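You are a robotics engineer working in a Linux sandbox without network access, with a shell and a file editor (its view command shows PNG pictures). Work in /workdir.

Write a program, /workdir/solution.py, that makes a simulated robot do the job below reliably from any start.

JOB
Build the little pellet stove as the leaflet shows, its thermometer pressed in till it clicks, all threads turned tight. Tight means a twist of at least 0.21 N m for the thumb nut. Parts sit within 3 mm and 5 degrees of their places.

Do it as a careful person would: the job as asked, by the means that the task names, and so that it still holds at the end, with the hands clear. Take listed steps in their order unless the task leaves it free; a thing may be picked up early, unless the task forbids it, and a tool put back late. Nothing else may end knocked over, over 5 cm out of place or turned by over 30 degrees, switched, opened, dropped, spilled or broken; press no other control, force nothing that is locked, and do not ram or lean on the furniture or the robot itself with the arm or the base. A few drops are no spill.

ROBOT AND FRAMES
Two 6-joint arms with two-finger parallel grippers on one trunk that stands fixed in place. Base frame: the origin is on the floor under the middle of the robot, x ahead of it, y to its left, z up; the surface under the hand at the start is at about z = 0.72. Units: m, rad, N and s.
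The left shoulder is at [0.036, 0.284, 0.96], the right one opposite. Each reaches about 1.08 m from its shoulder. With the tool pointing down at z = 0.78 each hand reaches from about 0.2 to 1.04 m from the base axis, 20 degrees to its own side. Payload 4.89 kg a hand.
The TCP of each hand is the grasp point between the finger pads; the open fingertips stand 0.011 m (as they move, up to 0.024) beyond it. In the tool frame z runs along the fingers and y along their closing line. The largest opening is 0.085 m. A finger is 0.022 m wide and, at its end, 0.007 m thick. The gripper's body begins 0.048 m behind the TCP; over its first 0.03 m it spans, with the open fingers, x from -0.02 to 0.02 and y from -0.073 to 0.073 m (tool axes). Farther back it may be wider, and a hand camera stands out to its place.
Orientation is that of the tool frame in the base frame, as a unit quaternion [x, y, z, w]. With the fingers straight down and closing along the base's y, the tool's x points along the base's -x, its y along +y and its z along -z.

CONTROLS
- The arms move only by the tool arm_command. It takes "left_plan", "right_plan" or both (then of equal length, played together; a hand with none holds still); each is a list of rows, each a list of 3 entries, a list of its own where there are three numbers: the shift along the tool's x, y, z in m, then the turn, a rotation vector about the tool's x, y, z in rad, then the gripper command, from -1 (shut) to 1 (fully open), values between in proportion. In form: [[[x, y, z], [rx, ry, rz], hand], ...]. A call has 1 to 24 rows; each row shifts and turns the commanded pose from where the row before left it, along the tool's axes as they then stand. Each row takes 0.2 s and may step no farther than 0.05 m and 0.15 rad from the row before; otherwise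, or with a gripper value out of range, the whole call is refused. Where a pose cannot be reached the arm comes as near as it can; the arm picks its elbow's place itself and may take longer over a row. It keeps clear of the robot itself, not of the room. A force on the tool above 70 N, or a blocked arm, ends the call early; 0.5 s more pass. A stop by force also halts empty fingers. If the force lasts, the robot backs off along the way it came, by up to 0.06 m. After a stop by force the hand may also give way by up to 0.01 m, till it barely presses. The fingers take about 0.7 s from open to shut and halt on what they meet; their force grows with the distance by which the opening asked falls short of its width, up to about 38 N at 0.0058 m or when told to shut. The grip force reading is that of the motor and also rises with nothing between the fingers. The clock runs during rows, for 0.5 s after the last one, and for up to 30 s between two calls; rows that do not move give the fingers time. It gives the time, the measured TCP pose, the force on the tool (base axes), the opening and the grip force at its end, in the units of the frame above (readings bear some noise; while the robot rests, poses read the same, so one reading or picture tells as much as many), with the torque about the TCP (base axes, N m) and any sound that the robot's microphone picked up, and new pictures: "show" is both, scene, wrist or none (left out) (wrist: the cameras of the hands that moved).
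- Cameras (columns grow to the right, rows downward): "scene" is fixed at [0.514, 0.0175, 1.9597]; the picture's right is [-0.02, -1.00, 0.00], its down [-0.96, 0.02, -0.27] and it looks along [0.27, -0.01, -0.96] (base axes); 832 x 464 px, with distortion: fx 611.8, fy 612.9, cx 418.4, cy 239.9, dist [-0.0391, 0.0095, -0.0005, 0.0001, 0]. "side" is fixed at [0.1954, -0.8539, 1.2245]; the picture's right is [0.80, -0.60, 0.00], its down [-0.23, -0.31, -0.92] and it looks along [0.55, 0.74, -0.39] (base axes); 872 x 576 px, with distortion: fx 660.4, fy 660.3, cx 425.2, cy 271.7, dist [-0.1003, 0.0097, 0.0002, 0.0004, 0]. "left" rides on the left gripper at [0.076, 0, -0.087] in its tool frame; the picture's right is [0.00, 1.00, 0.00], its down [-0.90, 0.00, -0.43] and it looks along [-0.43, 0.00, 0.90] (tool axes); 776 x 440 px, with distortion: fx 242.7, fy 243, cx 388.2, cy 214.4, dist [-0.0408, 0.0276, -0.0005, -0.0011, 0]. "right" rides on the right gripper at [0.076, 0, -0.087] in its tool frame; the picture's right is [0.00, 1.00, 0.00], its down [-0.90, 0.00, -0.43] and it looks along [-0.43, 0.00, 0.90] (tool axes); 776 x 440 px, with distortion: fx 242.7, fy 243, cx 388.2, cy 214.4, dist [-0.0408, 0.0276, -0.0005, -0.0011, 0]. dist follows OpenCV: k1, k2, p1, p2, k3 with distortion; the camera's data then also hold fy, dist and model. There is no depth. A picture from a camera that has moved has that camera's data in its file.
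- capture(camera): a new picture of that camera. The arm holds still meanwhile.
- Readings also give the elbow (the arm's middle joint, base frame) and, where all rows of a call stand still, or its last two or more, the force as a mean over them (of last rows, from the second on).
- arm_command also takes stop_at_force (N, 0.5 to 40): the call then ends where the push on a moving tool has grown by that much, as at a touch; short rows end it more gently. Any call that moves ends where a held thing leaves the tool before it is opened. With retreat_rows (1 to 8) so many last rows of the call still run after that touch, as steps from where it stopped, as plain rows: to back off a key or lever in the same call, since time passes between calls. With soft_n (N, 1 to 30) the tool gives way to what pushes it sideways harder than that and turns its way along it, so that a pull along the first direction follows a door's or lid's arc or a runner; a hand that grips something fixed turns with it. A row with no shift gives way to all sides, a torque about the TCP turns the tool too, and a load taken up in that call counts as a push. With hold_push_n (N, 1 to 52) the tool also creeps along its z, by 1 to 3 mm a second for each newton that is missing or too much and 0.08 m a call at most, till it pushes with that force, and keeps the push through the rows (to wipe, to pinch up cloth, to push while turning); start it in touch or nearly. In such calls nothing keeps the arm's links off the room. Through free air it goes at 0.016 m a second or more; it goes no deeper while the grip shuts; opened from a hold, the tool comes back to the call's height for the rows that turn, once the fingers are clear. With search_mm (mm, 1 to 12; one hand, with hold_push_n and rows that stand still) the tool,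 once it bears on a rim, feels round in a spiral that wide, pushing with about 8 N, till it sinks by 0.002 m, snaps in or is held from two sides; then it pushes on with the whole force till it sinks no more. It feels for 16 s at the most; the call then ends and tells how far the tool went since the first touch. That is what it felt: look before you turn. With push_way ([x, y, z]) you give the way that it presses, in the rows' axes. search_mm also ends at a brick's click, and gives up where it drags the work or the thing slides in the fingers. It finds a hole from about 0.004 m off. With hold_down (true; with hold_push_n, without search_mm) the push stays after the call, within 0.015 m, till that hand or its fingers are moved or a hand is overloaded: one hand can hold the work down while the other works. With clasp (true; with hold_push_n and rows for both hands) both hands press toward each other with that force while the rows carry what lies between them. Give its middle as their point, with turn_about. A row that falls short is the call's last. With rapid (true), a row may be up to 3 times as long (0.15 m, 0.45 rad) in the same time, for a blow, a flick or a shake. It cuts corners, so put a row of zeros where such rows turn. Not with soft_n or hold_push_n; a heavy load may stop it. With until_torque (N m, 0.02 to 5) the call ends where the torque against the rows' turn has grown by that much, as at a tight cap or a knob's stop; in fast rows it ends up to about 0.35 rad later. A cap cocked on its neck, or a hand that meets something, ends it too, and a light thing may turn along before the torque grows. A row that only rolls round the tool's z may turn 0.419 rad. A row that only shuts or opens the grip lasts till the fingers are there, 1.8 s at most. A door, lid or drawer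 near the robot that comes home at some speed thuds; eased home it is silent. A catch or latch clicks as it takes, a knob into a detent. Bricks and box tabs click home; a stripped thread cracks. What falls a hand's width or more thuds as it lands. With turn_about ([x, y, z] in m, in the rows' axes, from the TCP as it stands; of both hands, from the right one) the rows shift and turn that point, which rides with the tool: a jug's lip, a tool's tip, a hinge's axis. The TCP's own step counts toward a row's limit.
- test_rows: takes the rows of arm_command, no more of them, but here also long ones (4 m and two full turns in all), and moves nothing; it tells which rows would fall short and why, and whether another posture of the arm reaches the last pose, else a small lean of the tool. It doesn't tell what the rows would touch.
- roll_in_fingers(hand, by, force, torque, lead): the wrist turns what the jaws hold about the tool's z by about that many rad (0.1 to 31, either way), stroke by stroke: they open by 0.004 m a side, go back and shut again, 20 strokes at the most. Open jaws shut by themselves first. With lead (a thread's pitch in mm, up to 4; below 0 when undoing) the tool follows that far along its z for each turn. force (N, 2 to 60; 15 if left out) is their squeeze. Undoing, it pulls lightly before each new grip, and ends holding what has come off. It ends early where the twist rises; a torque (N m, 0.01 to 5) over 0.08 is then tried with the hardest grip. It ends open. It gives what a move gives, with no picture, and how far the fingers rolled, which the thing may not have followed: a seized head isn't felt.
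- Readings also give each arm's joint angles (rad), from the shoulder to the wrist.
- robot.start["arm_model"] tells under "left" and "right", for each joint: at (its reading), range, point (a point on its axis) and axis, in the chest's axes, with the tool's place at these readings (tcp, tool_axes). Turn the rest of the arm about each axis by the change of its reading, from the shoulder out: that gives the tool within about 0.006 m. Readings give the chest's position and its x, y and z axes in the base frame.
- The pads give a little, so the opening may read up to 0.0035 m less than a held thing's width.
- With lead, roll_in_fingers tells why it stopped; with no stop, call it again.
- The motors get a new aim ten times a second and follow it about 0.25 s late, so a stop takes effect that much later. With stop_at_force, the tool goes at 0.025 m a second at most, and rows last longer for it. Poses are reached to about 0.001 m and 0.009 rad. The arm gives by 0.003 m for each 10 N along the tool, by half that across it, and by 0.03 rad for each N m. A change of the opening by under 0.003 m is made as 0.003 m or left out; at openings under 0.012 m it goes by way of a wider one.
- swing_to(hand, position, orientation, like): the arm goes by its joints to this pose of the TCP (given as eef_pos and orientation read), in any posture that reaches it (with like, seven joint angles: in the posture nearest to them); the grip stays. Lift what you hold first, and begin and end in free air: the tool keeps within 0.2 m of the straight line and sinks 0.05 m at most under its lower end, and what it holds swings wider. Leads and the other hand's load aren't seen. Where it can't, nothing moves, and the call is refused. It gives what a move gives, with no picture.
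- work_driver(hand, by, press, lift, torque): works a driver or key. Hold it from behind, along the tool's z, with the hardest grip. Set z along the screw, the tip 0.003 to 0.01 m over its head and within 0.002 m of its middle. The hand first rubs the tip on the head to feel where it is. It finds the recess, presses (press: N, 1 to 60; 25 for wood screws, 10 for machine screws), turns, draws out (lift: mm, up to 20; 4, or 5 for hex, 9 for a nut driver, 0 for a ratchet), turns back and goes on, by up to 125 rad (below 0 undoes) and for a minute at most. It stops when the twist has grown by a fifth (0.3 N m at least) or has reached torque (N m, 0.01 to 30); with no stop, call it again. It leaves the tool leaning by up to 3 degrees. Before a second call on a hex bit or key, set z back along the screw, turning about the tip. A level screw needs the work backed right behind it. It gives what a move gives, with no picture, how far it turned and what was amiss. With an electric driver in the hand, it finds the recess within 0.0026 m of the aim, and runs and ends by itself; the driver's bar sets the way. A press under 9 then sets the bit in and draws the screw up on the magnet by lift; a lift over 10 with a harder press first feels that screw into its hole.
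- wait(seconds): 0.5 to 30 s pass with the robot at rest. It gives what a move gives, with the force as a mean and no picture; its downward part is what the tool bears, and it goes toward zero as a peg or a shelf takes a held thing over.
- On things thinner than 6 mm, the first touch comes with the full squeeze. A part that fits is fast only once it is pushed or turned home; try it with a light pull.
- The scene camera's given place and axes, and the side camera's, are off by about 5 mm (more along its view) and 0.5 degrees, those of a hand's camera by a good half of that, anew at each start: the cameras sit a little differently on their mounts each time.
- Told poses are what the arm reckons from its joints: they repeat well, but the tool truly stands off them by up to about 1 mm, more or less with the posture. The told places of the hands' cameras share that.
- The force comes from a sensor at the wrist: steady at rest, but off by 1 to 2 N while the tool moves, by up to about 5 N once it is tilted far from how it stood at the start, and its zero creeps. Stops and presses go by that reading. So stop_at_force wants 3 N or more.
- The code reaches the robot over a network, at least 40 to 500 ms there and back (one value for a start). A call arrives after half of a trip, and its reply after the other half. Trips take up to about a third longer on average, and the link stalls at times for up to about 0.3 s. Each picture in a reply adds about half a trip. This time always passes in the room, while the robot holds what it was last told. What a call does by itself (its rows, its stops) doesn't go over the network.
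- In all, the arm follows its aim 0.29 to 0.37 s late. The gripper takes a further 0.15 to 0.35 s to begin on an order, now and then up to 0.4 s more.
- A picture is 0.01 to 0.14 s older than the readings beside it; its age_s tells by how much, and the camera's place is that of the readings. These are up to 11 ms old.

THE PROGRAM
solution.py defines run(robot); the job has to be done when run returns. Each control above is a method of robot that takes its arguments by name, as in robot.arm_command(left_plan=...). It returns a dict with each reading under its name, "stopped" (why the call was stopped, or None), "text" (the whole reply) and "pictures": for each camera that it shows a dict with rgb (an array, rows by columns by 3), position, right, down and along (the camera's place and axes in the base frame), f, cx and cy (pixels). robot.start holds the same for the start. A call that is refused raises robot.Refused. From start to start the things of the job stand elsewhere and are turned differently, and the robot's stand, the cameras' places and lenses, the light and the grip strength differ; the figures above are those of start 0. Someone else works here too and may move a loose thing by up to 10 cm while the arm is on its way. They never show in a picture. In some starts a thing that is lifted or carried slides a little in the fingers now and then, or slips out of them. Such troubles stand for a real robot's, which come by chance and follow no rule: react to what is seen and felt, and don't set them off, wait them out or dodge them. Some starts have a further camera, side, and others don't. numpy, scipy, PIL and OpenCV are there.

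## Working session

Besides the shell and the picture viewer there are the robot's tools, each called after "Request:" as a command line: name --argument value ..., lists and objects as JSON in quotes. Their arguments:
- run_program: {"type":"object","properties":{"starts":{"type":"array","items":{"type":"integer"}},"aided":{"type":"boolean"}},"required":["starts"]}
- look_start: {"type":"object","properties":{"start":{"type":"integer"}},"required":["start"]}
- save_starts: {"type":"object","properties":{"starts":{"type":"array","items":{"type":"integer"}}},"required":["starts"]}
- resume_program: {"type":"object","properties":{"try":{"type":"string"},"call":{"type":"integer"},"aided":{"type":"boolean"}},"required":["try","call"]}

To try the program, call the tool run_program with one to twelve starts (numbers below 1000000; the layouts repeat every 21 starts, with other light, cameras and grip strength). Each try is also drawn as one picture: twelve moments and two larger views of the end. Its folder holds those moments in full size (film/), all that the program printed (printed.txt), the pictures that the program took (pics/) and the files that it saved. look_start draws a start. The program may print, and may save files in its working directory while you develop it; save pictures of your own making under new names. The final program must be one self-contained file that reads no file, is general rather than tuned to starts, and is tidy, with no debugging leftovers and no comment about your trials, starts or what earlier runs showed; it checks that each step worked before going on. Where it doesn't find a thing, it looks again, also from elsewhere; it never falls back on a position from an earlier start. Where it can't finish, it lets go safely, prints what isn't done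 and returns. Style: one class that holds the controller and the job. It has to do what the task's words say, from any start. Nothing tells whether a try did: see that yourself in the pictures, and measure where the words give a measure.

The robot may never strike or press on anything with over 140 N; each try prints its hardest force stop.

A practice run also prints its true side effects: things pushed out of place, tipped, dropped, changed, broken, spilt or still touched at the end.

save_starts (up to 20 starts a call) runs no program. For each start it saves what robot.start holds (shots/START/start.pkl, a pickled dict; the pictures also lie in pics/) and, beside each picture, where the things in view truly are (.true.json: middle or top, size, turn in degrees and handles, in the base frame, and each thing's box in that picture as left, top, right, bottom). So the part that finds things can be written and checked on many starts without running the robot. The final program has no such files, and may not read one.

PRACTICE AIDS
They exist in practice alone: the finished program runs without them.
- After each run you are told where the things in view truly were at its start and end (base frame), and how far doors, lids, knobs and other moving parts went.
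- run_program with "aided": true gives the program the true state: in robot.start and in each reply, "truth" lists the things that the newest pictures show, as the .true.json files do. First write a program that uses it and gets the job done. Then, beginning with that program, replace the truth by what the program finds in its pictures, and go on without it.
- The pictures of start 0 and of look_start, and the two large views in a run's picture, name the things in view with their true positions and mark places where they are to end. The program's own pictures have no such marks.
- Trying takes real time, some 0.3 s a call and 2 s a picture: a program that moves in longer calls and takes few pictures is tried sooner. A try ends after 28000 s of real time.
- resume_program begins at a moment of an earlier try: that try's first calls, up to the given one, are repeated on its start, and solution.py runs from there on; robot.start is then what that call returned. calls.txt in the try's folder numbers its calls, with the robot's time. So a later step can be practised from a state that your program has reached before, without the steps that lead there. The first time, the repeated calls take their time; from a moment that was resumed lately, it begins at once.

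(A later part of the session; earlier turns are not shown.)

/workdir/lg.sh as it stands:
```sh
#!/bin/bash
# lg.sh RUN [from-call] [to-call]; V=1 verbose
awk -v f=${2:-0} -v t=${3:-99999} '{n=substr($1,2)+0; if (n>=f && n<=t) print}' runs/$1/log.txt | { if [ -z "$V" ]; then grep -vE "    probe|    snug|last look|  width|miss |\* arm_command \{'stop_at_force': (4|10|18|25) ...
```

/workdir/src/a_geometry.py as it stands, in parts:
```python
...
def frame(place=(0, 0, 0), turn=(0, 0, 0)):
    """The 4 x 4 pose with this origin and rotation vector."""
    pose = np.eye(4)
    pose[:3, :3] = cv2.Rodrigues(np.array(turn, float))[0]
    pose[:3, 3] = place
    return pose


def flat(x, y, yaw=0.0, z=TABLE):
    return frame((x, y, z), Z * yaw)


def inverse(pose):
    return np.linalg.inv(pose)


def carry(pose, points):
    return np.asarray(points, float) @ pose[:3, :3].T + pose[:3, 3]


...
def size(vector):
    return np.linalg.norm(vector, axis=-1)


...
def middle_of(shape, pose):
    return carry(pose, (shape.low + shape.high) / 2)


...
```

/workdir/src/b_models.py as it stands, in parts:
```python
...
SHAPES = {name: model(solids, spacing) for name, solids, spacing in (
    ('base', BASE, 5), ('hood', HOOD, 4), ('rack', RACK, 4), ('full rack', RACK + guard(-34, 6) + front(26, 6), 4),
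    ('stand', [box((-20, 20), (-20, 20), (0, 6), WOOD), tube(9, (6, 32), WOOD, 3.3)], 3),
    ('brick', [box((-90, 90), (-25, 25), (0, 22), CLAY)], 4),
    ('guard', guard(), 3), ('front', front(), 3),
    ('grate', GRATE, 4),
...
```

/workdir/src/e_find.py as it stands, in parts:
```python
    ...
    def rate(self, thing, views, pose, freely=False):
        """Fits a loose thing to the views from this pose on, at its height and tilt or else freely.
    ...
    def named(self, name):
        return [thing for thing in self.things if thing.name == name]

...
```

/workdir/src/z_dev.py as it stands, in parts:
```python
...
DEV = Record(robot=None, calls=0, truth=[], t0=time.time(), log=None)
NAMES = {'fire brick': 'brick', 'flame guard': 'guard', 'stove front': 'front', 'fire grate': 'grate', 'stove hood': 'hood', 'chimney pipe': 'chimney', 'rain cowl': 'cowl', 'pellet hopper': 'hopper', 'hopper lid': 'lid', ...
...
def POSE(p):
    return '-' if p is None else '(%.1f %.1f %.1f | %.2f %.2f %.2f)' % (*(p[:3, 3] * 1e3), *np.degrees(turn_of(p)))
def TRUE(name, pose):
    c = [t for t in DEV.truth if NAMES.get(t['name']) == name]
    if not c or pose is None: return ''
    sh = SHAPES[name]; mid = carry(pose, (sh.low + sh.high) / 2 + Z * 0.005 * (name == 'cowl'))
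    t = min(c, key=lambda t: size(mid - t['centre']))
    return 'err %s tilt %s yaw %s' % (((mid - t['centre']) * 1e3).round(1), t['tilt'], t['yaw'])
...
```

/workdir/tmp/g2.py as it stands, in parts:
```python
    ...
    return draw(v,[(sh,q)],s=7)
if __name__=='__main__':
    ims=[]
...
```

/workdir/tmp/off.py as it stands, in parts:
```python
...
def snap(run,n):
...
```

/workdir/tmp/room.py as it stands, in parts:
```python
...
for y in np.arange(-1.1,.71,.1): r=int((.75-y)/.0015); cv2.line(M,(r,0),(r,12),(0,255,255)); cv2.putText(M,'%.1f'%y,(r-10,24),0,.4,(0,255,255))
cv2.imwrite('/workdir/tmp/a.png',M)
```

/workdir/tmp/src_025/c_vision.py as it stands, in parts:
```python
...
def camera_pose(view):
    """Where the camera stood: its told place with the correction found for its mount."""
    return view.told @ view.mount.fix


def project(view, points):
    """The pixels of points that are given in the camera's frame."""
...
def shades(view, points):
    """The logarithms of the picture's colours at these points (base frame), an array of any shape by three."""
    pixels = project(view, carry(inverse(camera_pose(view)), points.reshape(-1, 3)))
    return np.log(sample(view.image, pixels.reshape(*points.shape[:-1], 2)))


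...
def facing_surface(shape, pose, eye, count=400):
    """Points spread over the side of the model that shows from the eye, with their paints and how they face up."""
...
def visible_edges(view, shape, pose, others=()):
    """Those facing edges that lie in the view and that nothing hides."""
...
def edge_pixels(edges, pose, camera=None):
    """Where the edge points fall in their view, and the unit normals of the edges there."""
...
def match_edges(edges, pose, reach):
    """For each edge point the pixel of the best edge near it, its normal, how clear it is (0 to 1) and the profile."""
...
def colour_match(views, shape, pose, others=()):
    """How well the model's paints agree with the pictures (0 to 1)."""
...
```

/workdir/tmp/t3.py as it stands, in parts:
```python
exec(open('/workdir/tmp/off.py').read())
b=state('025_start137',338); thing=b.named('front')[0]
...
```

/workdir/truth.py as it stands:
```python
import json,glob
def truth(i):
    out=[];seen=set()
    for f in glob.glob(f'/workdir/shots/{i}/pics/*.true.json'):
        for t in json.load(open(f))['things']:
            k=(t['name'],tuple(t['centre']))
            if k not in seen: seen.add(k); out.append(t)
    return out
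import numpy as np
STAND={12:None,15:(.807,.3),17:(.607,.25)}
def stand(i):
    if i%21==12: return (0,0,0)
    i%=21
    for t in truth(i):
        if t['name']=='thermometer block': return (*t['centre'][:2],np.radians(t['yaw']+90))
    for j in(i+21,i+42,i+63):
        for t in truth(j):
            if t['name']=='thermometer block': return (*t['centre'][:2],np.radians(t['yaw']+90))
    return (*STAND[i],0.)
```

```bash
cd /workdir; sed -i 's/np.float64(\([-0-9.]*\))/\1/g; s/array(\[ *\([^]]*\)\])/\1/g' runs/028_start137/log.txt; W=250 ./lg.sh 028_start137
```

```text
[26] take hopper right lean 30 skew 0 width 0.056 open 0.085
[28]   find hopper 0.68 of [0.68] (604.9 295.0 720.0 | 0.40) err [ 1.9 -0.   0.6] yaw -75.0
[39] DROPPED hopper 60 (586.6 -403.9 748.7 | -23.88 56.64 -40.70)
[41]   glance [(0.5, 90, 647., -404.,  748.), (0.16, 180, 621., -411.,  749.), (0.15, 0, 747., -430.,  749.), (0.12, 0, 631., -404.,  749.)]
[47]   inspect [(0.51, 90, 0), (0.43, 90, 0), (0.09, 180, 0), (0.01, 178, 2), (0.07, 0, 0), (0.0, 5, -1), (0.51, 90, 0), (0.43, 90, 0), (0.43, 90, 0), (0.36, 88, 0), (0.08, 180, 0), (-0.01, 174, 6), (0.08, 180, 0), (-0.02, 165, -3), (0.07, 0, 0), (-0
[47]   inspected hopper 0.51 (618.4 -403.7 747.9 | 0.52 90.00 -0.52) tilt 90 err [ 2.1  1.  -0.1] tilt 90 yaw -90.0
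[49] == checkpoint hopper t 156.2 real 66
[49] take chimney left lean 23 skew 0 width 0.046 open 0.076
[51]   find chimney 0.69 of [0.69] (790.4 530.0 720.0 | 0.40) err [ 0.4 -0.   0. ] yaw 40.0
[61] DROPPED chimney 50 (568.0 276.0 742.2 | -13.24 48.95 -28.07)
[63]   glance [(0.57, 90, 625., 272., 743.), (0.4, 90, 607., 273., 743.), (0.38, 90, 693., 114., 776.), (0.36, 90, 700., 115., 765.)]
[69]   inspect [(0.57, 90, 0), (0.5, 91, -1), (0.45, 90, 0), (0.42, 90, 0), (0.29, 90, 33), (0.21, 92, 33), (0.56, 90, 0), (0.49, 90, -1), (0.39, 90, 0), (0.31, 90, -1), (0.09, 0, 0), (0.0, 7, 2), (0.08, 0, 0), (0.02, 7, -2), (0.05, 0, 0), (-0.03, 1,
[69]   inspected chimney 0.57 (575.0 274.8 743.0 | 1.81 89.99 -1.81) tilt 90 err [ 0.9 -0.2  0. ] tilt 90 yaw 88.0
[71] == checkpoint chimney t 211.6 real 117
[71] take thermometer left lean 8 skew 0 width 0.034 open 0.064
[73]   find thermometer 0.71 of [0.71] (709.4 369.2 720.0 | -156.60) err [1.4 0.2 0.6] yaw 115.0
[73] take thermometer left lean 8 skew 0 width 0.034 open 0.064
[75]   find thermometer 0.74 of [0.74] (709.4 369.2 720.0 | -156.60) err [1.4 0.2 0.6] yaw 115.0
[86] DROPPED thermometer 20 (558.3 396.3 740.7 | 0.13 20.11 -0.03)
[88]   glance [(0.67, 180, 627., 393., 739.), (0.54, 0, 617., 393., 739.), (0.35, 90, 634., 289., 737.), (0.32, 60, 636., 392., 732.)]
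[94]   inspect [(0.57, 180, 0), (0.54, 179, 1), (0.12, 0, 0), (0.07, 7, 1), (0.0, 90, 0), (-0.08, 90, 0), (0.58, 180, 0), (0.55, 179, 1), (0.12, 0, 0), (0.07, 7, 1), (0.23, 60, 0), (0.24, 53, 1), (0.57, 180, 0), (0.55, 178, 1), (0.2, 90, 0), (0.13, 9
[94]   inspected thermometer 0.58 (627.3 393.3 757.2 | 0.00 180.00 0.00) tilt 180 err [ 1.3 -0.7  0.6] tilt 180 yaw -86.0
[96] == checkpoint thermometer t 282.1 real 182
[96] take cowl left lean 38 skew 0 width 0.054 open 0.084
[98]   find cowl 0.78 of [0.78] (622.4 490.7 720.0 | 0.40) err [ 0.4 -0.3  0. ] yaw 154.0
[108] DROPPED cowl 80 (589.4 525.2 752.1 | 10.65 81.23 -37.56)
[110]   glance [(0.32, 77, 576., 490., 745.), (0.25, 77, 557., 483., 756.), (0.25, 65, 572., 488., 755.), (0.24, 0, 585., 485., 737.)]
[116]   inspect [(0.13, 77, 0), (0.1, 73, 0), (0.12, 77, 11), (0.12, 79, 10), (0.21, 65, 11), (0.16, 59, 10), (0.15, 65, 0), (0.11, 63, -17), (0.15, 180, 0), (0.09, 177, 0), (0.15, 77, 0), (0.1, 60, -12), (0.19, 180, 0), (0.08, 176, -13), (0.11, 65, 
[116]   inspected cowl 0.21 (579.8 472.0 747.8 | -65.30 39.83 102.50) tilt 65 err [-12.4   2.7  11.1] tilt 78 yaw -149.0
[116] NOT SEEN {'name': 'rain cowl', 'centre': [0.583, 0.487, 0.746], 'size': [0.054, 0.054, 0.045], 'yaw': -149.0, 'tilt': 78, 'foot_top_z': [0.704, 0.788]}
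[124] == checkpoint cowl t 365.0 real 264
[124] take lid left lean 53 skew 0 width 0.019 open 0.049
[126]   find lid 0.43 of [0.43] (808.4 354.5 720.0 | 0.40) err [-2.6 -0.5 -1. ] yaw 76.0
[126]   find lid 0.43 of [0.43 0.43 0.41] (808.4 354.5 720.0 | 0.40) err [-2.6 -0.5 -1. ] yaw 76.0
[126]   find lid 0.43 of [0.43 0.43 0.43 0.41] (808.4 354.5 720.0 | 0.40) err [-2.6 -0.5 -1. ] yaw 76.0
[131]   backing out None
[132] take lid left lean 53 skew 0 width 0.019 open 0.049
[134]   find lid 0.39 of [0.39] (814.7 354.2 720.0 | 0.40) err [-3.3 -0.8 -1. ] yaw 77.0
[134]   find lid 0.43 of [0.43 0.39] (815.3 354.2 720.0 | 0.40) err [-2.7 -0.8 -1. ] yaw 77.0
[134]   find lid 0.43 of [0.39 0.43 0.39 0.08] (815.3 354.2 720.0 | 0.40) err [-2.7 -0.8 -1. ] yaw 77.0
[139]   backing out None
[140] take lid left lean 53 skew 0 width 0.019 open 0.049
[142]   find lid 0.38 of [0.38] (820.9 352.8 720.0 | 0.40) err [-4.1 -1.2 -1. ] yaw 74.0
[142]   find lid 0.38 of [0.38 0.38 0.1 ] (820.0 352.8 720.0 | 0.40) err [-5.  -1.2 -1. ] yaw 74.0
[142]   find lid 0.38 of [0.38 0.38 0.19 0.12] (820.9 352.8 720.0 | 0.40) err [-4.1 -1.2 -1. ] yaw 74.0
[142] search lid
[144]   glance [(0.8, 0, 825., 353., 733.), (0.49, 0, 824., 353., 744.), (0.48, 180, 819., 354., 744.), (0.37, 140, 824., 354., 736.)]
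[150]   inspect [(0.65, 0, 0), (0.64, 1, -2), (0.23, 0, 11), (0.72, 1, -1), (0.2, 180, 11), (0.35, 178, -8), (0.64, 0, 0), (0.64, 1, -2), (0.18, 140, 0), (0.14, 151, -10), (0.21, 180, 0), (0.26, 179, -9), (0.11, 180, 0), (0.02, 176, 0), (0.08, 0, 0),
[150]   inspected lid 0.72 (825.5 353.6 718.8 | 0.03 -0.70 0.00) tilt 1 err [ 0.3 -0.4 -2.2] yaw 74.0
[150] take lid left lean 46 skew 0 width 0.019 open 0.049
[152]   find lid 0.50 of [0.5] (826.0 352.9 718.8 | 0.03 -0.70 0.00) err [ 0.9 -1.1 -2.2] yaw 74.0
[152]   find lid 0.51 of [0.51 0.51 0.5 ] (825.7 352.9 718.8 | 0.03 -0.70 0.00) err [ 0.5 -1.1 -2.2] yaw 74.0
[152]   find lid 0.51 of [0.5  0.51 0.51 0.08] (825.7 352.9 718.8 | 0.03 -0.70 0.00) err [ 0.5 -1.1 -2.2] yaw 74.0
[161] DROPPED lid 100 (553.6 155.9 780.0 | 0.00 100.03 0.00)
[163]   glance [(0.8, 0, 505., 155., 733.), (0.38, 180, 504., 155., 733.), (0.25, 140, 501., 157., 736.), (0.23, 180, 593., 265., 777.)]
[169]   inspect [(0.62, 0, 0), (0.56, 0, -1), (0.17, 180, 0), (0.23, 178, -8), (0.13, 140, 0), (0.12, 164, -11), (0.61, 0, 0), (0.56, 0, -1), (0.17, 180, 0), (0.24, 178, -8), (0.17, 140, 0), (0.16, 150, -9), (0.13, 180, 0), (0.03, 176, 2), (0.12, 0, 
[169]   inspected lid 0.62 (504.6 154.6 720.0 | 0.00) err [ 0.6 -0.4 -1. ] tilt 0 yaw 61.0
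[171] == checkpoint lid t 484.6 real 366
[171] take nut right lean 45 skew 0 width 0.028 open 0.058
[175]   find nut 0.65 of [0.65] (820.7 276.9 720.0 | 0.40) err [ 1.7 -0.1  0.5] yaw 148.0
[175]   both 0.75 (821.1 276.9 720.0 | 0.40) err [ 2.1 -0.1  0.5] yaw 148.0
[186] DROPPED nut 90 (562.9 -324.6 737.8 | -23.67 87.90 -23.53)
[188]   glance [(0.41, 90, 573., -337.,  734.), (0.22, 180, 576., -338.,  728.), (0.2, 0, 567., -336.,  727.), (0.12, 90, 696., -342.,  756.)]
[194]   inspect [(0.52, 90, 0), (0.45, 90, -1), (0.2, 180, 0), (0.14, 175, 5), (0.23, 0, 0), (0.13, 2, 2), (0.51, 90, 0), (0.42, 87, -1), (0.2, 0, 0), (0.13, 2, 2), (0.21, 180, 0), (0.14, 175, 5), (0.0, 0, 0), (-0.08, 0, 0)]
[194]   inspected nut 0.52 (580.7 -338.8 734.0 | -122.28 10.24 122.28) tilt 90 err [ 5.3 -0.6  0. ] tilt 90 yaw 81.0
[196] == checkpoint nut t 550.7 real 423
[196] take front right lean 49 skew 0 width 0.049 open 0.079
[198]   find front 0.00 of [0.58] - 
[198]   find front 0.63 of [0.63 0.37 0.28] (1047.2 -286.7 725.5 | -0.15 -2.53 -6.84) err [-1.7  0.5  0.1] tilt 4 yaw -97.0
[198]   find front 0.57 of [0.58 0.57 0.34 0.41] (1041.2 -286.0 725.5 | 1.24 -0.09 173.19) err [10.6 -1.   0.4] tilt 4 yaw -97.0
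[198] take front right lean 59 skew 0 width 0.049 open 0.079
[200]   find front 0.66 of [0.66] (1045.6 -285.4 725.5 | -1.88 0.07 170.34) err [13.2 -0.6  0.7] tilt 4 yaw -97.0
[203]   backing out None
[204] take front right lean 61 skew 0 width 0.049 open 0.079
[206]   find front 0.70 of [0.7] (1054.7 -287.3 725.5 | -0.47 -0.09 172.75) err [16.1 -1.3 -1.5] tilt 5 yaw -97.0
[209]   backing out None
[210] take front right lean 60 skew 0 width 0.049 open 0.079
[212]   find front 0.00 of [0.63] - 
[212]   find front 0.40 of [0.6 0.4] (1067.2 -267.9 725.5 | -2.45 0.03 172.93) err [20.5 18.2 -1.3] tilt 6 yaw -97.0
[212]   find front 0.12 of [0.63 0.12 0.06 0.06] (1005.6 -263.0 725.5 | -0.08 -0.05 85.09) err [-48.1  16.3  -1.5] tilt 6 yaw -97.0
[212] search front
[214]   glance [(0.42, 26, 1054., -295.,  769.), (0.42, 27, 1054., -295.,  769.), (0.38, 26, 1068., -297.,  762.), (0.34, 55, 1069., -275.,  767.)]
[220]   inspect [(0.28, 27, 0), (0.18, 31, 5), (0.28, 27, 0), (0.57, 6, 6), (0.29, 27, 0), (0.2, 31, 6), (0.3, 27, 0), (0.2, 31, 6), (0.29, 27, 0), (0.2, 31, 6), (0.28, 27, 0), (0.57, 6, 6), (0.22, 55, 11), (0.19, 56, 12), (0.22, 55, 11), (0.25, 60, 
[220]   inspected front 0.65 (1056.7 -287.4 726.1 | 0.50 5.92 -7.30) tilt 6 err [ 1.2 -0.1 -0.4] tilt 6 yaw -97.0
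[220] take front right lean 39 skew 0 width 0.049 open 0.079
[222]   find front 0.70 of [0.7] (1056.3 -287.7 726.1 | 0.52 6.32 -7.34) err [ 1.1 -0.6 -0.3] tilt 6 yaw -97.0
[232] DROPPED front -10 (693.6 490.5 729.2 | 5.09 -9.26 59.54)
[235]   glance [(0.43, 78, 688., 470., 724.), (0.29, 78, 687., 469., 735.), (0.24, 55, 618., 406., 744.), (0.23, 90, 690., 472., 729.)]
[241]   inspect [(0.39, 78, 0), (0.31, 77, -1), (0.2, 78, 11), (0.39, 77, -1), (0.14, 55, 0), (0.07, 64, 0), (0.39, 78, 0), (0.3, 77, -1), (0.39, 78, 0), (0.3, 77, -1), (0.13, 55, 0), (0.13, 70, 18), (0.13, 55, 0), (0.13, 66, 18), (0.23, 90, 0), (0.1
[241]   inspected front 0.39 (726.6 502.0 721.5 | 26.97 -74.86 33.18) tilt 78 err [ 0.7 -0.2  0.1] tilt 78 yaw -50.0
[243] == checkpoint front t 688.1 real 574
[243] take guard right lean 5 skew 0 width 0.003 open 0.033
[247]   find guard 0.00 of [0.62] - 
[247]   find guard 0.62 of [0.31 0.32 0.62] (1000.4 -305.7 726.0 | -0.24 -3.94 -7.57) err [  2.6 -25.4  -0.1] tilt 5 yaw -97.0
[247]   find guard 0.53 of [0.62 0.53 0.44 0.33] (1001.0 -308.5 726.0 | -0.33 -5.01 -7.53) err [  2.7 -28.2  -0.1] tilt 5 yaw -97.0
[247]   both 0.51 (1000.4 -307.8 726.0 | -0.29 -4.43 -7.53) err [  2.5 -27.5  -0.1] tilt 5 yaw -97.0
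[247] take guard right lean 4 skew 0 width 0.003 open 0.033
[251]   find guard 0.00 of [0.49] - 
[251]   find guard 0.45 of [0.53 0.45 0.25] (998.5 -286.1 726.0 | -0.17 -2.72 -7.20) err [ 1.3 -6.  -0. ] tilt 5 yaw -97.0
[251]   find guard 0.00 of [0.49 0.53 0.47 0.39] - 
[251] search guard
[253]   glance [(0.66, 30, 1020., -277.,  743.), (0.41, 30, 988., -277.,  754.), (0.37, 30, 1073., -167.,  754.), (0.36, 30, 1064., -244.,  765.)]
[259]   inspect [(0.44, 30, 0), (0.32, 27, 1), (0.26, 30, 11), (0.35, 20, 8), (0.21, 30, 11), (0.21, 32, 5), (0.25, 90, 11), (0.22, 86, 8), (0.3, 60, 11), (0.27, 66, 12), (0.29, 30, 0), (0.38, 16, 6), (0.27, 30, 0), (0.33, 16, 6), (0.31, 60, 0), (0.2
[259]   inspected guard 0.68 (996.4 -279.5 725.1 | 0.67 4.25 -7.11) tilt 4 err [ 2.3  0.1 -0.9] tilt 5 yaw -97.0
[259] FAILED guard no drop plan
```

View /workdir/runs/028_start137/film.png

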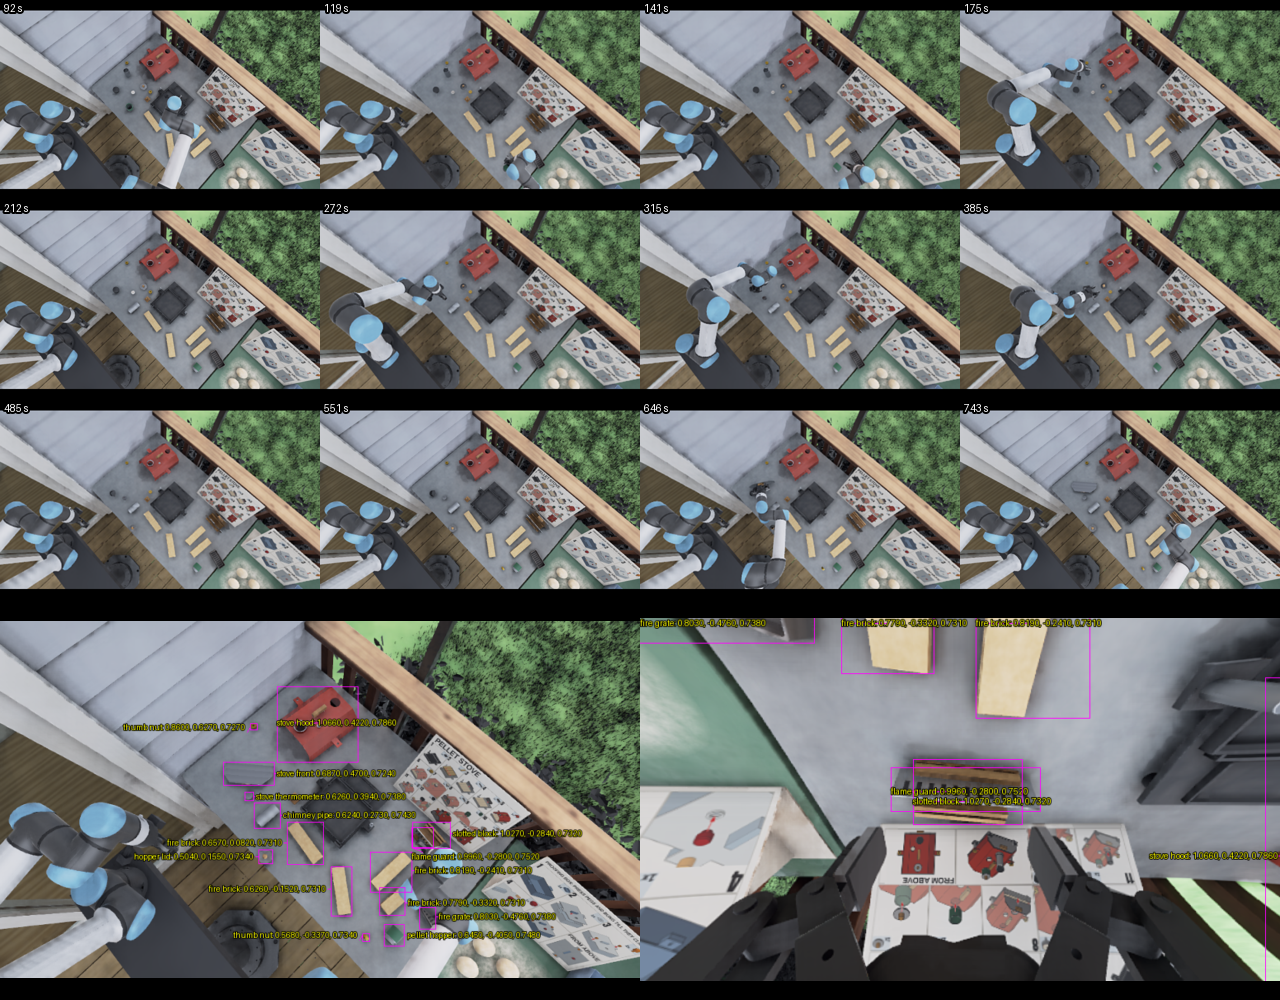

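```bash
cd /workdir; cat dev.py | head -60; ls runs/028_start137/snaps | grep png | tr '\n' ' '; S=runs/028_start137/snaps; cat > tmp/crop.py <<'EOF'
exec(open('/workdir/tmp/off.py').read())
def crop(run,n,name,half=60,zoom=4,pose=None):
    b,v=snap(run,n); c=[t for t in DEV.truth if NAMES.get(t['name'])==name]
    cam=camera_pose(v)
    if pose is None:
        t=min(c,key=lambda t:size(t['centre']-cam[:3,3])); ctr=np.array([t['centre']]); print(n,t['centre'],t['tilt'],t['yaw'])
    else: ctr=middle_of(SHAPES[name],pose)[None]
    px=project(v,carry(inverse(cam),ctr))[0]
    im=cv2.warpAffine(v.image-12,np.array([[zoom,0,zoom*(half-px[0])],[0,zoom,zoom*(half-px[1])]]),(2*half*zoom,)*2,flags=cv2.INTER_CUBIC).clip(0,255).astype('u1')[...,::-1].copy()
    if pose is not None:
        e=visible_edges(v,SHAPES[name],pose); p,_=edge_pixels(e,pose)
        for q in (p-px+half)*zoom: cv2.circle(im,tuple(int(round(x)) for x in q),1,(0,0,255),-1)
    return im
def sheet(ims,cols,out):
    while len(ims)%cols: ims.append(0*ims[0])
    cv2.imwrite(out,np.vstack([np.hstack(ims[i:i+cols]) for i in range(0,len(ims),cols)]))
if __name__=='__main__' and len(sys.argv)>2:
    sheet([crop(sys.argv[1],int(n),sys.argv[2],45,4) for n in sys.argv[3:]],4,'/workdir/tmp/a.png')
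EOF
./py tmp/crop.py 028_start137 cowl 98 110 112 114 116 118 120 122
```

```text
import glob,json,os,sys,pickle,time
exec(''.join(open(f).read() for f in sorted(glob.glob('/workdir/src/[a-c]*.py'))))
from mont import mont
from zoom import zoom
np.set_printoptions(precision=4,suppress=True,linewidth=160)
MOUNT=frame((.076,0,-.0865)); MOUNT[:3,:3]=np.array([[0,1,0],[-.9029,0,-.4299],[-.4299,0,.9029]]).T
def newmount(k=1): return Record(fix=np.eye(4),slack=np.array([.003]*3+[.005]*3)*k)
def loadview(f,mount,hand=None):
    d=json.load(open(f[:-4]+'.json')); d['rgb']=cv2.imread(f)[...,::-1]
    v=make_view(d,mount,[]); v.file=f; v.tool=v.told@inverse(MOUNT)
    if hand is not None: v.hands=[(hand,v.tool)]
    return v
def draw(v,items,s=3,gain=1.0,pad=15,box=None,maxw=780):
    im=cv2.imread(v.file) if hasattr(v,'file') else (v.image-12).clip(0,255).astype('u1')[...,::-1]
    E=[(visible_edges(v,sh,p),p) for sh,p in items]; E=[(e,edge_pixels(e,p)[0]) for e,p in E if len(e.points)]
    if box is None:
        if not E: return im[:50,:50]
        A=np.vstack([p for e,p in E]); box=[*np.maximum(A.min(0)-pad,0).astype(int),*np.minimum(A.max(0)+pad,im.shape[1::-1]).astype(int)]
    s=min(s,maxw/(box[2]-box[0]),maxw*.75/(box[3]-box[1]))
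    c=np.ascontiguousarray(zoom(im,box,s,gain,False))
    for e,P in E:
        for p,sg in zip(P,e.sign):
            q=(p-box[:2]+.5)*s-.5; cv2.circle(c,tuple((q*8).astype(int)),6,(0,255,0) if sg else (0,255,255),-1,cv2.LINE_AA,3)
    return c
def fitdims(build,P,names,groups,mounts,iters=(4,3,3,2,2,1.5,1.5),prior=3.):
    """groups: list of dict(views,pose,slack); P in mm"""
    P=dict(P); P0=dict(P)
    for reach in iters:
        sh=build(P); J=[];r=[];w=[]
        dsh=[]
        for n in names:
            for eps in(1e-3,-1e-3):
                s2=build({**P,n:P[n]+eps})
                if len(s2.points)==len(sh.points): break
            dsh.append((s2,eps))
        N=len(names)+6*len(groups)+6*len(mounts)
        for gi,g in enumerate(groups):
            for v in g['views']:
                e=visible_edges(v,sh,g['pose'],g.get('others',()))
                if len(e.points)<5: continue
                eye=carry(inverse(g['pose']),camera_pose(v)[:3,3]); allp=outline_points(sh,eye)[0]
                from scipy.spatial import cKDTree
                idx=cKDTree(allp).query(e.points)[1]
                f,nm,cl,_=match_edges(e,g["pose"],reach)
                def m(pts,pose,cam): return np.sum((project(v,carry(inverse(cam)@pose,pts))-f)*nm,1)
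                cam=camera_pose(v); m0=m(e.points,g['pose'],cam); j=np.zeros((len(m0),N))
                for k,(s2,eps) in enumerate(dsh):
                    p2=outline_points(s2,eye)[0]
                    if len(p2)==len(allp): j[:,k]=(m(p2[idx],g['pose'],cam)-m0)/eps
                for k in range(6):
                    d=np.eye(6)[k]*1e-5; D=frame(d[:3],d[3:])
                    j[:,len(names)+6*gi+k]=(m(e.points,g['pose']@D,cam)-m0)/1e-5
                    for mi,mo in enumerate(mounts):
                        if mo is v.mount: j[:,len(names)+6*len(groups)+6*mi+k]=(m(e.points,g['pose'],cam@D)-m0)/1e-5
                J.append(j);r.append(m0);w.append(cl)
        J=np.vstack(J);r=np.concatenate(r);cl=np.concatenate(w)
        sp=np.concatenate([[prior]*len(names)]+[np.array(g['slack'])+1e-9 for g in groups]+[m.slack for m in mounts])
        x0=np.concatenate([[P[n]-P0[n] for n in names],np.zeros(6*len(groups))]+[np.r_[m.fix[:3,3],turn_of(m.fix)] for m in mounts])
        st=np.zeros(N)
        for _ in range(6):
0028.png 0031.png 0041.png 0043.png 0045.png 0047.png 0049.png 0051.png 0054.png 0063.png 0065.png 0067.png 0069.png 0071.png 0073.png 0075.png 0078.png 0088.png 0090.png 0092.png 0094.png 0096.png 0098.png 0101.png 0110.png 0112.png 0114.png 0116.png 0118.png 0120.png 0122.png 0124.png 0126.png 0129.png 0134.png 0137.png 0142.png 0144.png 0146.png 0148.png 0150.png 0152.png 0163.png 0165.png 0167.png 0169.png 0171.png 0173.png 0175.png 0178.png 0188.png 0190.png 0192.png 0194.png 0196.png 0198.png 0200.png 0203.png 0206.png 0209.png 0212.png 0214.png 0216.png 0218.png 0220.png 0222.png 0235.png 0237.png 0239.png 0241.png 0243.png 0245.png 0247.png 0249.png 0251.png 0253.png 0255.png 0257.png 0259.png 98 [0.622, 0.491, 0.742] 0 154.0
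110 [0.583, 0.487, 0.746] 78 -149.0
112 [0.583, 0.487, 0.746] 78 -149.0
114 [0.583, 0.487, 0.746] 78 -149.0
116 [0.583, 0.487, 0.746] 78 -149.0
118 [0.583, 0.487, 0.746] 78 -149.0
120 [0.583, 0.487, 0.746] 78 -149.0
122 [0.583, 0.487, 0.746] 78 -149.0
```

View /workdir/tmp/a.png

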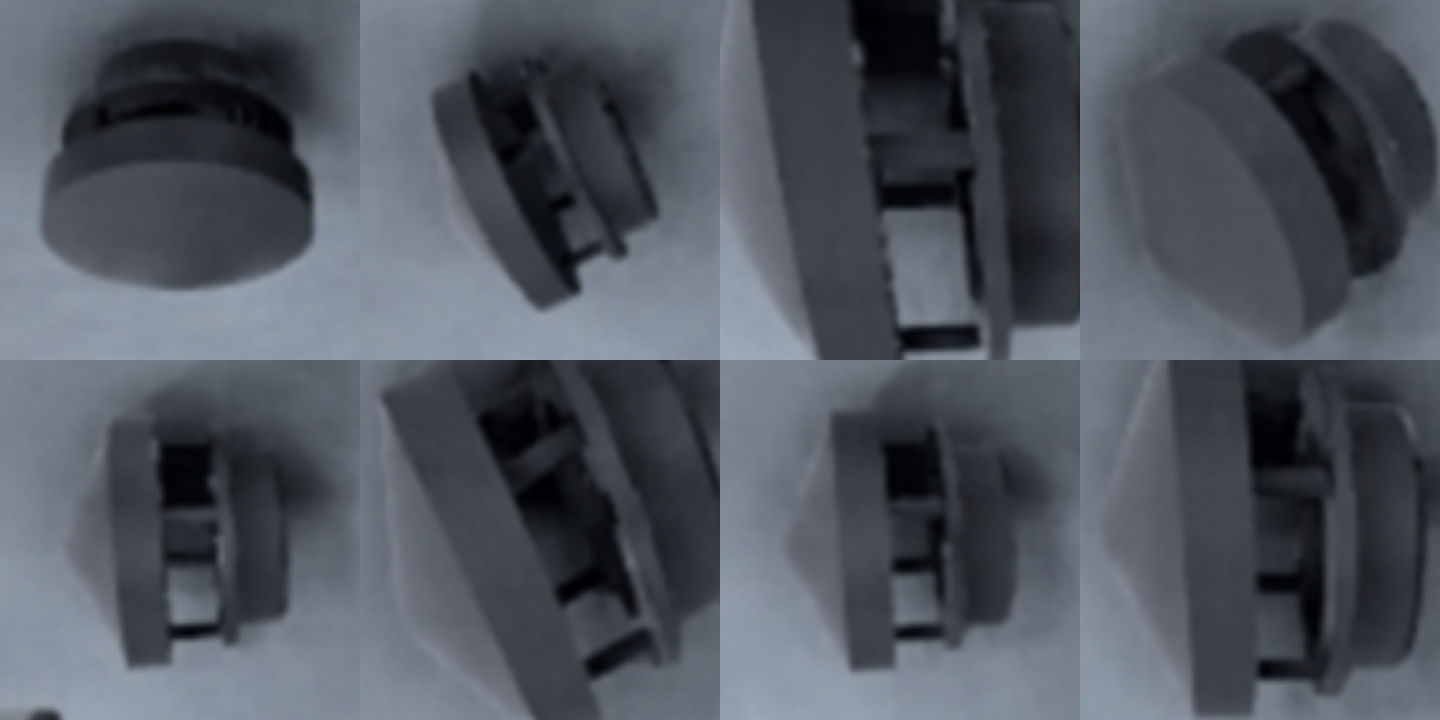

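```bash
cd /workdir; cat > tmp/t4.py <<'EOF'
exec(open('/workdir/tmp/crop.py').read().split("if __name__")[0])
def truepose(name,t):
    sh=SHAPES[name]; mid=(sh.low+sh.high)/2 if name!='cowl' else np.array([0,0,.0225])
    return lambda a: flat(*t['centre'][:2],a,t['centre'][2])@frame(turn=Y*np.radians(t['tilt']))@frame(-mid)
def study(run,ns,name):
    ims=[]; bs=[snap(run,n) for n in ns]; b=bs[0][0]; views=[v for _,v in bs]
    t=min([t for t in DEV.truth if NAMES.get(t['name'])==name],key=lambda t:-t['tilt']); f=truepose(name,t); th=b.named(name)[0]; th.known=False
    best=max((b.rate(th,views,f(a)) for a in np.arange(0,6.28,.3)),key=lambda r:r[1]); pose=best[0]
    print(name,'best',round(best[1],2),POSE(pose),TRUE(name,pose))
    for n,v in zip(ns,views):
        e=visible_edges(v,th.shape,pose); m=match_edges(e,pose,1.5); px,_=edge_pixels(e,pose)
        pts,paints,up=facing_surface(th.shape,pose,camera_pose(v)[:3,3]); sh=shades(v,carry(pose,pts))-v.grey
        print(n,'edges %.2f colour %.2f'%(np.mean(m[2]*(size(m[0]-px)<1)),colour_match([v],th.shape,pose)),[(int(p),u,int(k.sum()),np.round([np.median(sh[k,0]-sh[k,1]),np.median(sh[k,2]-sh[k,1]),np.median(sh[k].mean(1))],2).tolist()) for p in set(paints) for u in (0,1) if (k:=(paints==p)&((up>.5)==u)).sum()>8])
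        ims.append(crop(run,n,name,*((120,1.5) if name in('front','guard') else (60,3)),pose=pose) if name not in('front','guard') else cv2.resize(crop(run,n,name,180,2,pose=pose),(360,360),interpolation=cv2.INTER_AREA))
    return ims
if __name__=='__main__':
  ims=study('028_start137',[110,112,114,116],'cowl')+study('028_start137',[235,237,239,241],'front')+study('028_start137',[188,190,192,194],'nut')+study('028_start137',[41,43,45,47],'hopper')
  sheet(ims,4,'/workdir/tmp/a.png')
EOF
./py tmp/t4.py
```

```text
cowl best 0.45 (569.5 503.9 741.3 | 33.53 72.79 -41.41) err [ 0.5  0.5 -0.1] tilt 78 yaw -149.0
110 edges 0.52 colour 0.74 [(0, 0, 134, [-0.0, 0.03999999910593033, -1.3300000429153442]), (0, 1, 144, [0.009999999776482582, 0.019999999552965164, -0.7400000095367432])]
112 edges 0.51 colour 0.82 [(0, 0, 87, [0.009999999776482582, 0.019999999552965164, -0.8500000238418579]), (0, 1, 126, [0.009999999776482582, 0.019999999552965164, -0.7300000190734863]), (1, 0, 15, [-0.0, 0.03999999910593033, -1.3600000143051147])]
114 edges 0.55 colour 0.78 [(0, 0, 123, [0.009999999776482582, 0.009999999776482582, -0.4699999988079071]), (0, 1, 147, [0.009999999776482582, 0.019999999552965164, -0.7200000286102295]), (1, 0, 70, [0.009999999776482582, 0.05000000074505806, -1.350000023841858])]
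116 edges 0.68 colour 0.87 [(0, 0, 85, [0.009999999776482582, 0.009999999776482582, -0.8600000143051147]), (0, 1, 132, [0.009999999776482582, 0.019999999552965164, -0.75])]
front best 0.14 (726.7 503.4 706.0 | 93.05 31.46 -114.91) err [2.1 4.7 0. ] tilt 78 yaw -50.0
235 edges 0.35 colour 0.55 [(9, 1, 314, [0.009999999776482582, 0.019999999552965164, 0.07999999821186066]), (4, 0, 13, [0.009999999776482582, 0.009999999776482582, 0.10999999940395355]), (4, 1, 21, [0.009999999776482582, 0.009999999776482582, 0.10999999940395355])]
237 edges 0.18 colour 0.53 [(9, 1, 311, [0.009999999776482582, 0.009999999776482582, 0.10999999940395355]), (4, 0, 12, [0.009999999776482582, -0.009999999776482582, 0.20000000298023224]), (4, 1, 21, [0.019999999552965164, -0.009999999776482582, 0.20999999344348907])]
239 edges 0.24 colour 0.58 [(9, 1, 317, [0.0, 0.019999999552965164, 0.029999999329447746]), (4, 1, 24, [-0.0, 0.019999999552965164, 0.05999999865889549])]
241 edges 0.23 colour 0.51 [(9, 1, 295, [0.019999999552965164, 0.009999999776482582, 0.15000000596046448]), (4, 0, 21, [0.029999999329447746, -0.009999999776482582, 0.20999999344348907]), (4, 1, 17, [0.029999999329447746, -0.0, 0.23000000417232513])]
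nut best 0.57 (562.0 -335.7 734.0 | 7.24 89.79 -7.24) err [1.4 0.1 0. ] tilt 90 yaw 81.0
188 edges 0.67 colour 0.75 [(6, 0, 88, [0.15000000596046448, -0.3799999952316284, -0.5]), (6, 1, 273, [0.18000000715255737, -0.7599999904632568, -0.27000001072883606])]
190 edges 0.69 colour 0.69 [(6, 0, 78, [0.1899999976158142, -0.5400000214576721, -0.47999998927116394]), (6, 1, 267, [0.20999999344348907, -0.8399999737739563, -0.44999998807907104])]
192 edges 0.76 colour 0.78 [(6, 0, 78, [0.17000000178813934, -0.5400000214576721, -0.5]), (6, 1, 268, [0.1899999976158142, -0.8100000023841858, -0.3199999928474426])]
194 edges 0.93 colour 0.72 [(6, 0, 188, [0.20000000298023224, -0.6399999856948853, -0.6100000143051147]), (6, 1, 172, [0.18000000715255737, -0.7400000095367432, -0.1899999976158142])]
hopper best 0.52 (618.4 -404.1 748.0 | 0.05 90.00 -0.05) err [2.1 0.9 0. ] tilt 90 yaw -90.0
41 edges 0.62 colour 0.83 [(2, 0, 16, [-0.0, 0.009999999776482582, -0.3499999940395355]), (2, 1, 85, [-0.009999999776482582, 0.019999999552965164, -0.23000000417232513]), (7, 0, 29, [-0.05999999865889549, -0.07999999821186066, -0.3100000023841858]), (7, 1, 240, [-0.2800000011920929, -0.15000000596046448, -0.33000001311302185])]
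43 edges 0.72 colour 0.80 [(2, 0, 16, [0.0, 0.0, -0.3199999928474426]), (2, 1, 48, [-0.009999999776482582, 0.009999999776482582, -0.23999999463558197]), (7, 0, 31, [-0.3199999928474426, -0.1899999976158142, -0.6299999952316284]), (7, 1, 269, [-0.33000001311302185, -0.18000000715255737, -0.5199999809265137])]
45 edges 0.68 colour 0.85 [(2, 0, 12, [-0.029999999329447746, 0.009999999776482582, -0.3100000023841858]), (2, 1, 48, [-0.009999999776482582, 0.019999999552965164, -0.20999999344348907]), (7, 0, 31, [-0.3700000047683716, -0.17000000178813934, -0.5199999809265137]), (7, 1, 275, [-0.33000001311302185, -0.1599999964237213, -0.38999998569488525])]
47 edges 0.54 colour 0.77 [(2, 0, 21, [-0.019999999552965164, 0.0, -0.4099999964237213]), (2, 1, 91, [-0.0, 0.009999999776482582, -0.23999999463558197]), (11, 0, 22, [-0.009999999776482582, 0.009999999776482582, -0.44999998807907104]), (7, 0, 25, [-0.009999999776482582, -0.029999999329447746, -0.30000001192092896]), (7, 1, 210, [-0.20999999344348907, -0.12999999523162842, -0.2800000011920929])]
```

View /workdir/tmp/a.png

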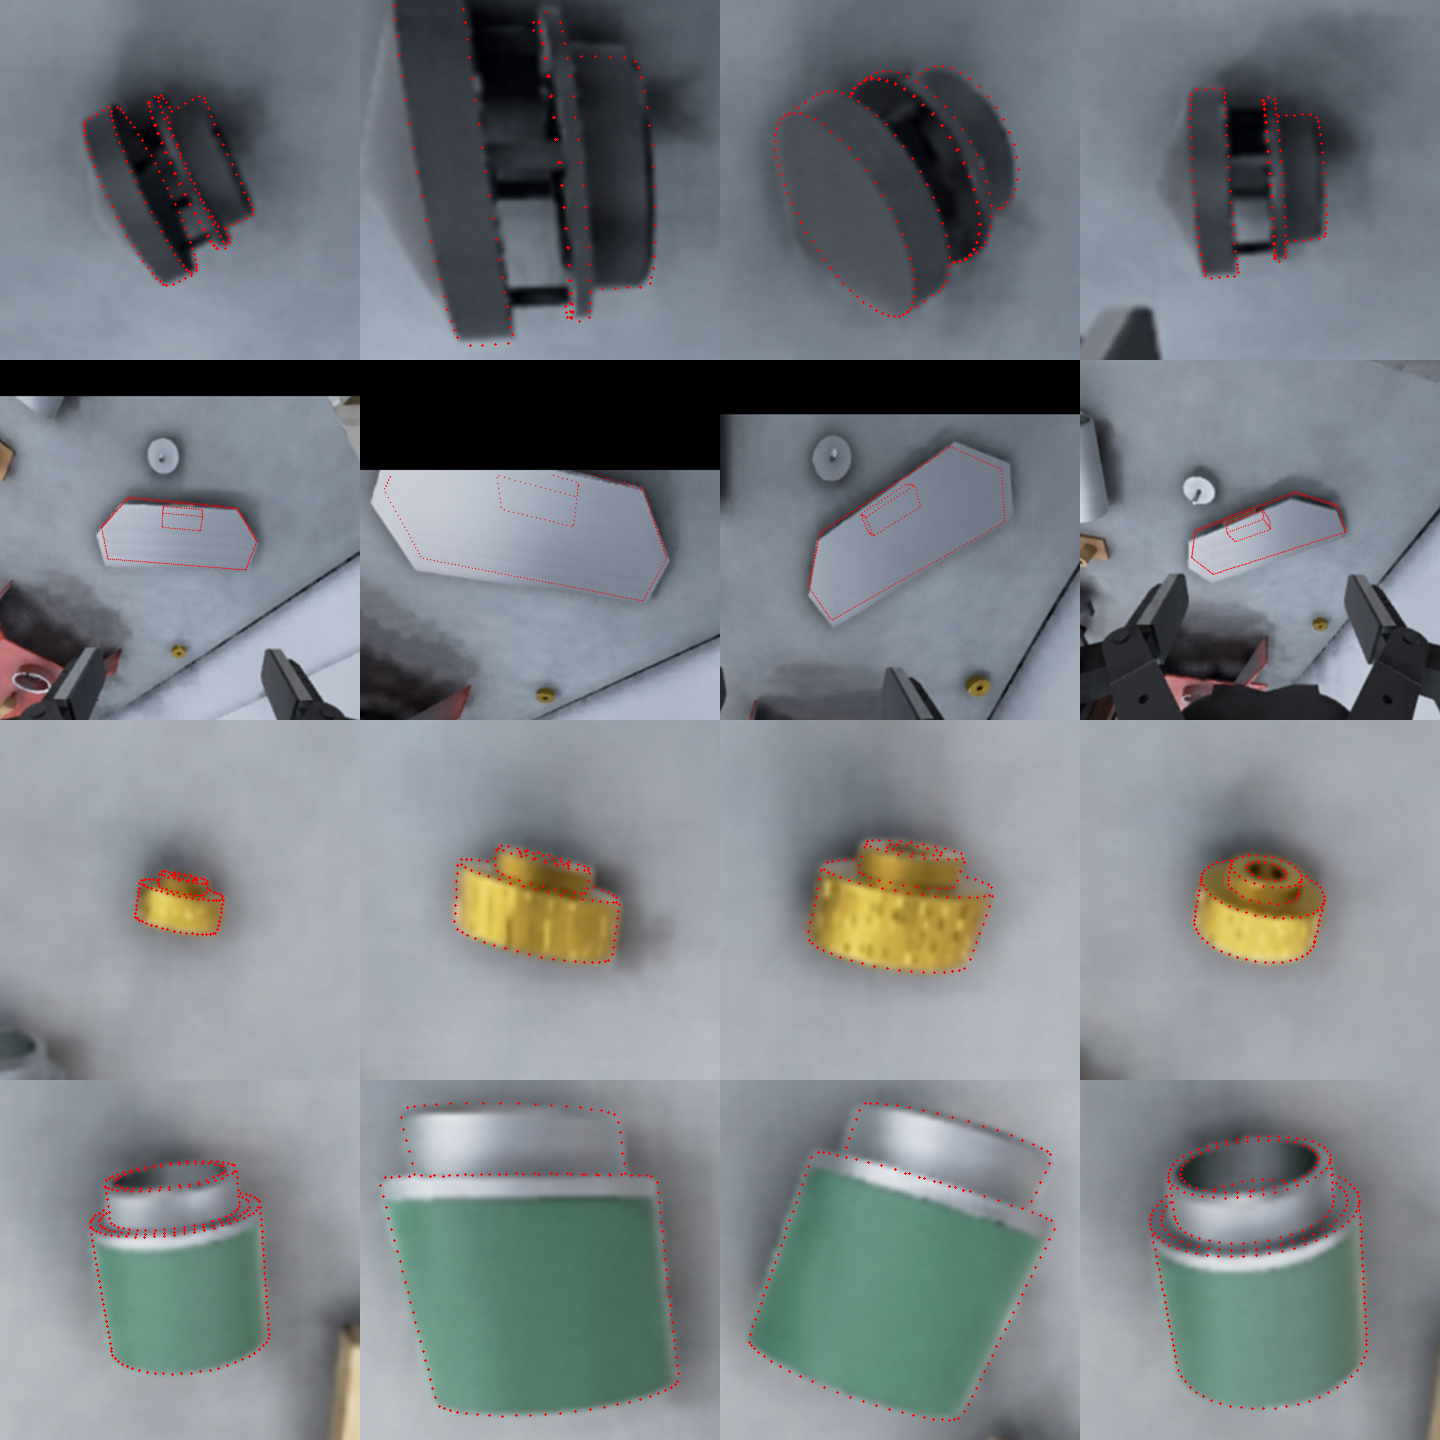

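```bash
cd /workdir; cat > tmp/t5.py <<'EOF'
exec(open('/workdir/tmp/crop.py').read().split("if __name__")[0])
ims=[]
for n in (126,129,134,146,152,165):
    b,v=snap('028_start137',n); t=[t for t in DEV.truth if t['name']=='hopper lid'][0]; print(t)
    ims.append(crop('028_start137',n,'lid',60,4,pose=flat(*t['centre'][:2])))
sheet(ims,3,'/workdir/tmp/a.png')
EOF
./py tmp/t5.py
```

```text
{'name': 'hopper lid', 'centre': [0.811, 0.355, 0.734], 'size': [0.056, 0.056, 0.028], 'yaw': 76.0, 'tilt': 0, 'foot_top_z': [0.72, 0.748]}
{'name': 'hopper lid', 'centre': [0.811, 0.355, 0.734], 'size': [0.056, 0.056, 0.028], 'yaw': 76.0, 'tilt': 0, 'foot_top_z': [0.72, 0.748]}
{'name': 'hopper lid', 'centre': [0.818, 0.355, 0.734], 'size': [0.056, 0.056, 0.028], 'yaw': 77.0, 'tilt': 0, 'foot_top_z': [0.72, 0.748]}
{'name': 'hopper lid', 'centre': [0.825, 0.354, 0.734], 'size': [0.056, 0.056, 0.028], 'yaw': 74.0, 'tilt': 0, 'foot_top_z': [0.72, 0.748]}
{'name': 'hopper lid', 'centre': [0.825, 0.354, 0.734], 'size': [0.056, 0.056, 0.028], 'yaw': 74.0, 'tilt': 0, 'foot_top_z': [0.72, 0.748]}
{'name': 'hopper lid', 'centre': [0.504, 0.155, 0.734], 'size': [0.056, 0.056, 0.028], 'yaw': 61.0, 'tilt': 0, 'foot_top_z': [0.72, 0.748]}
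```

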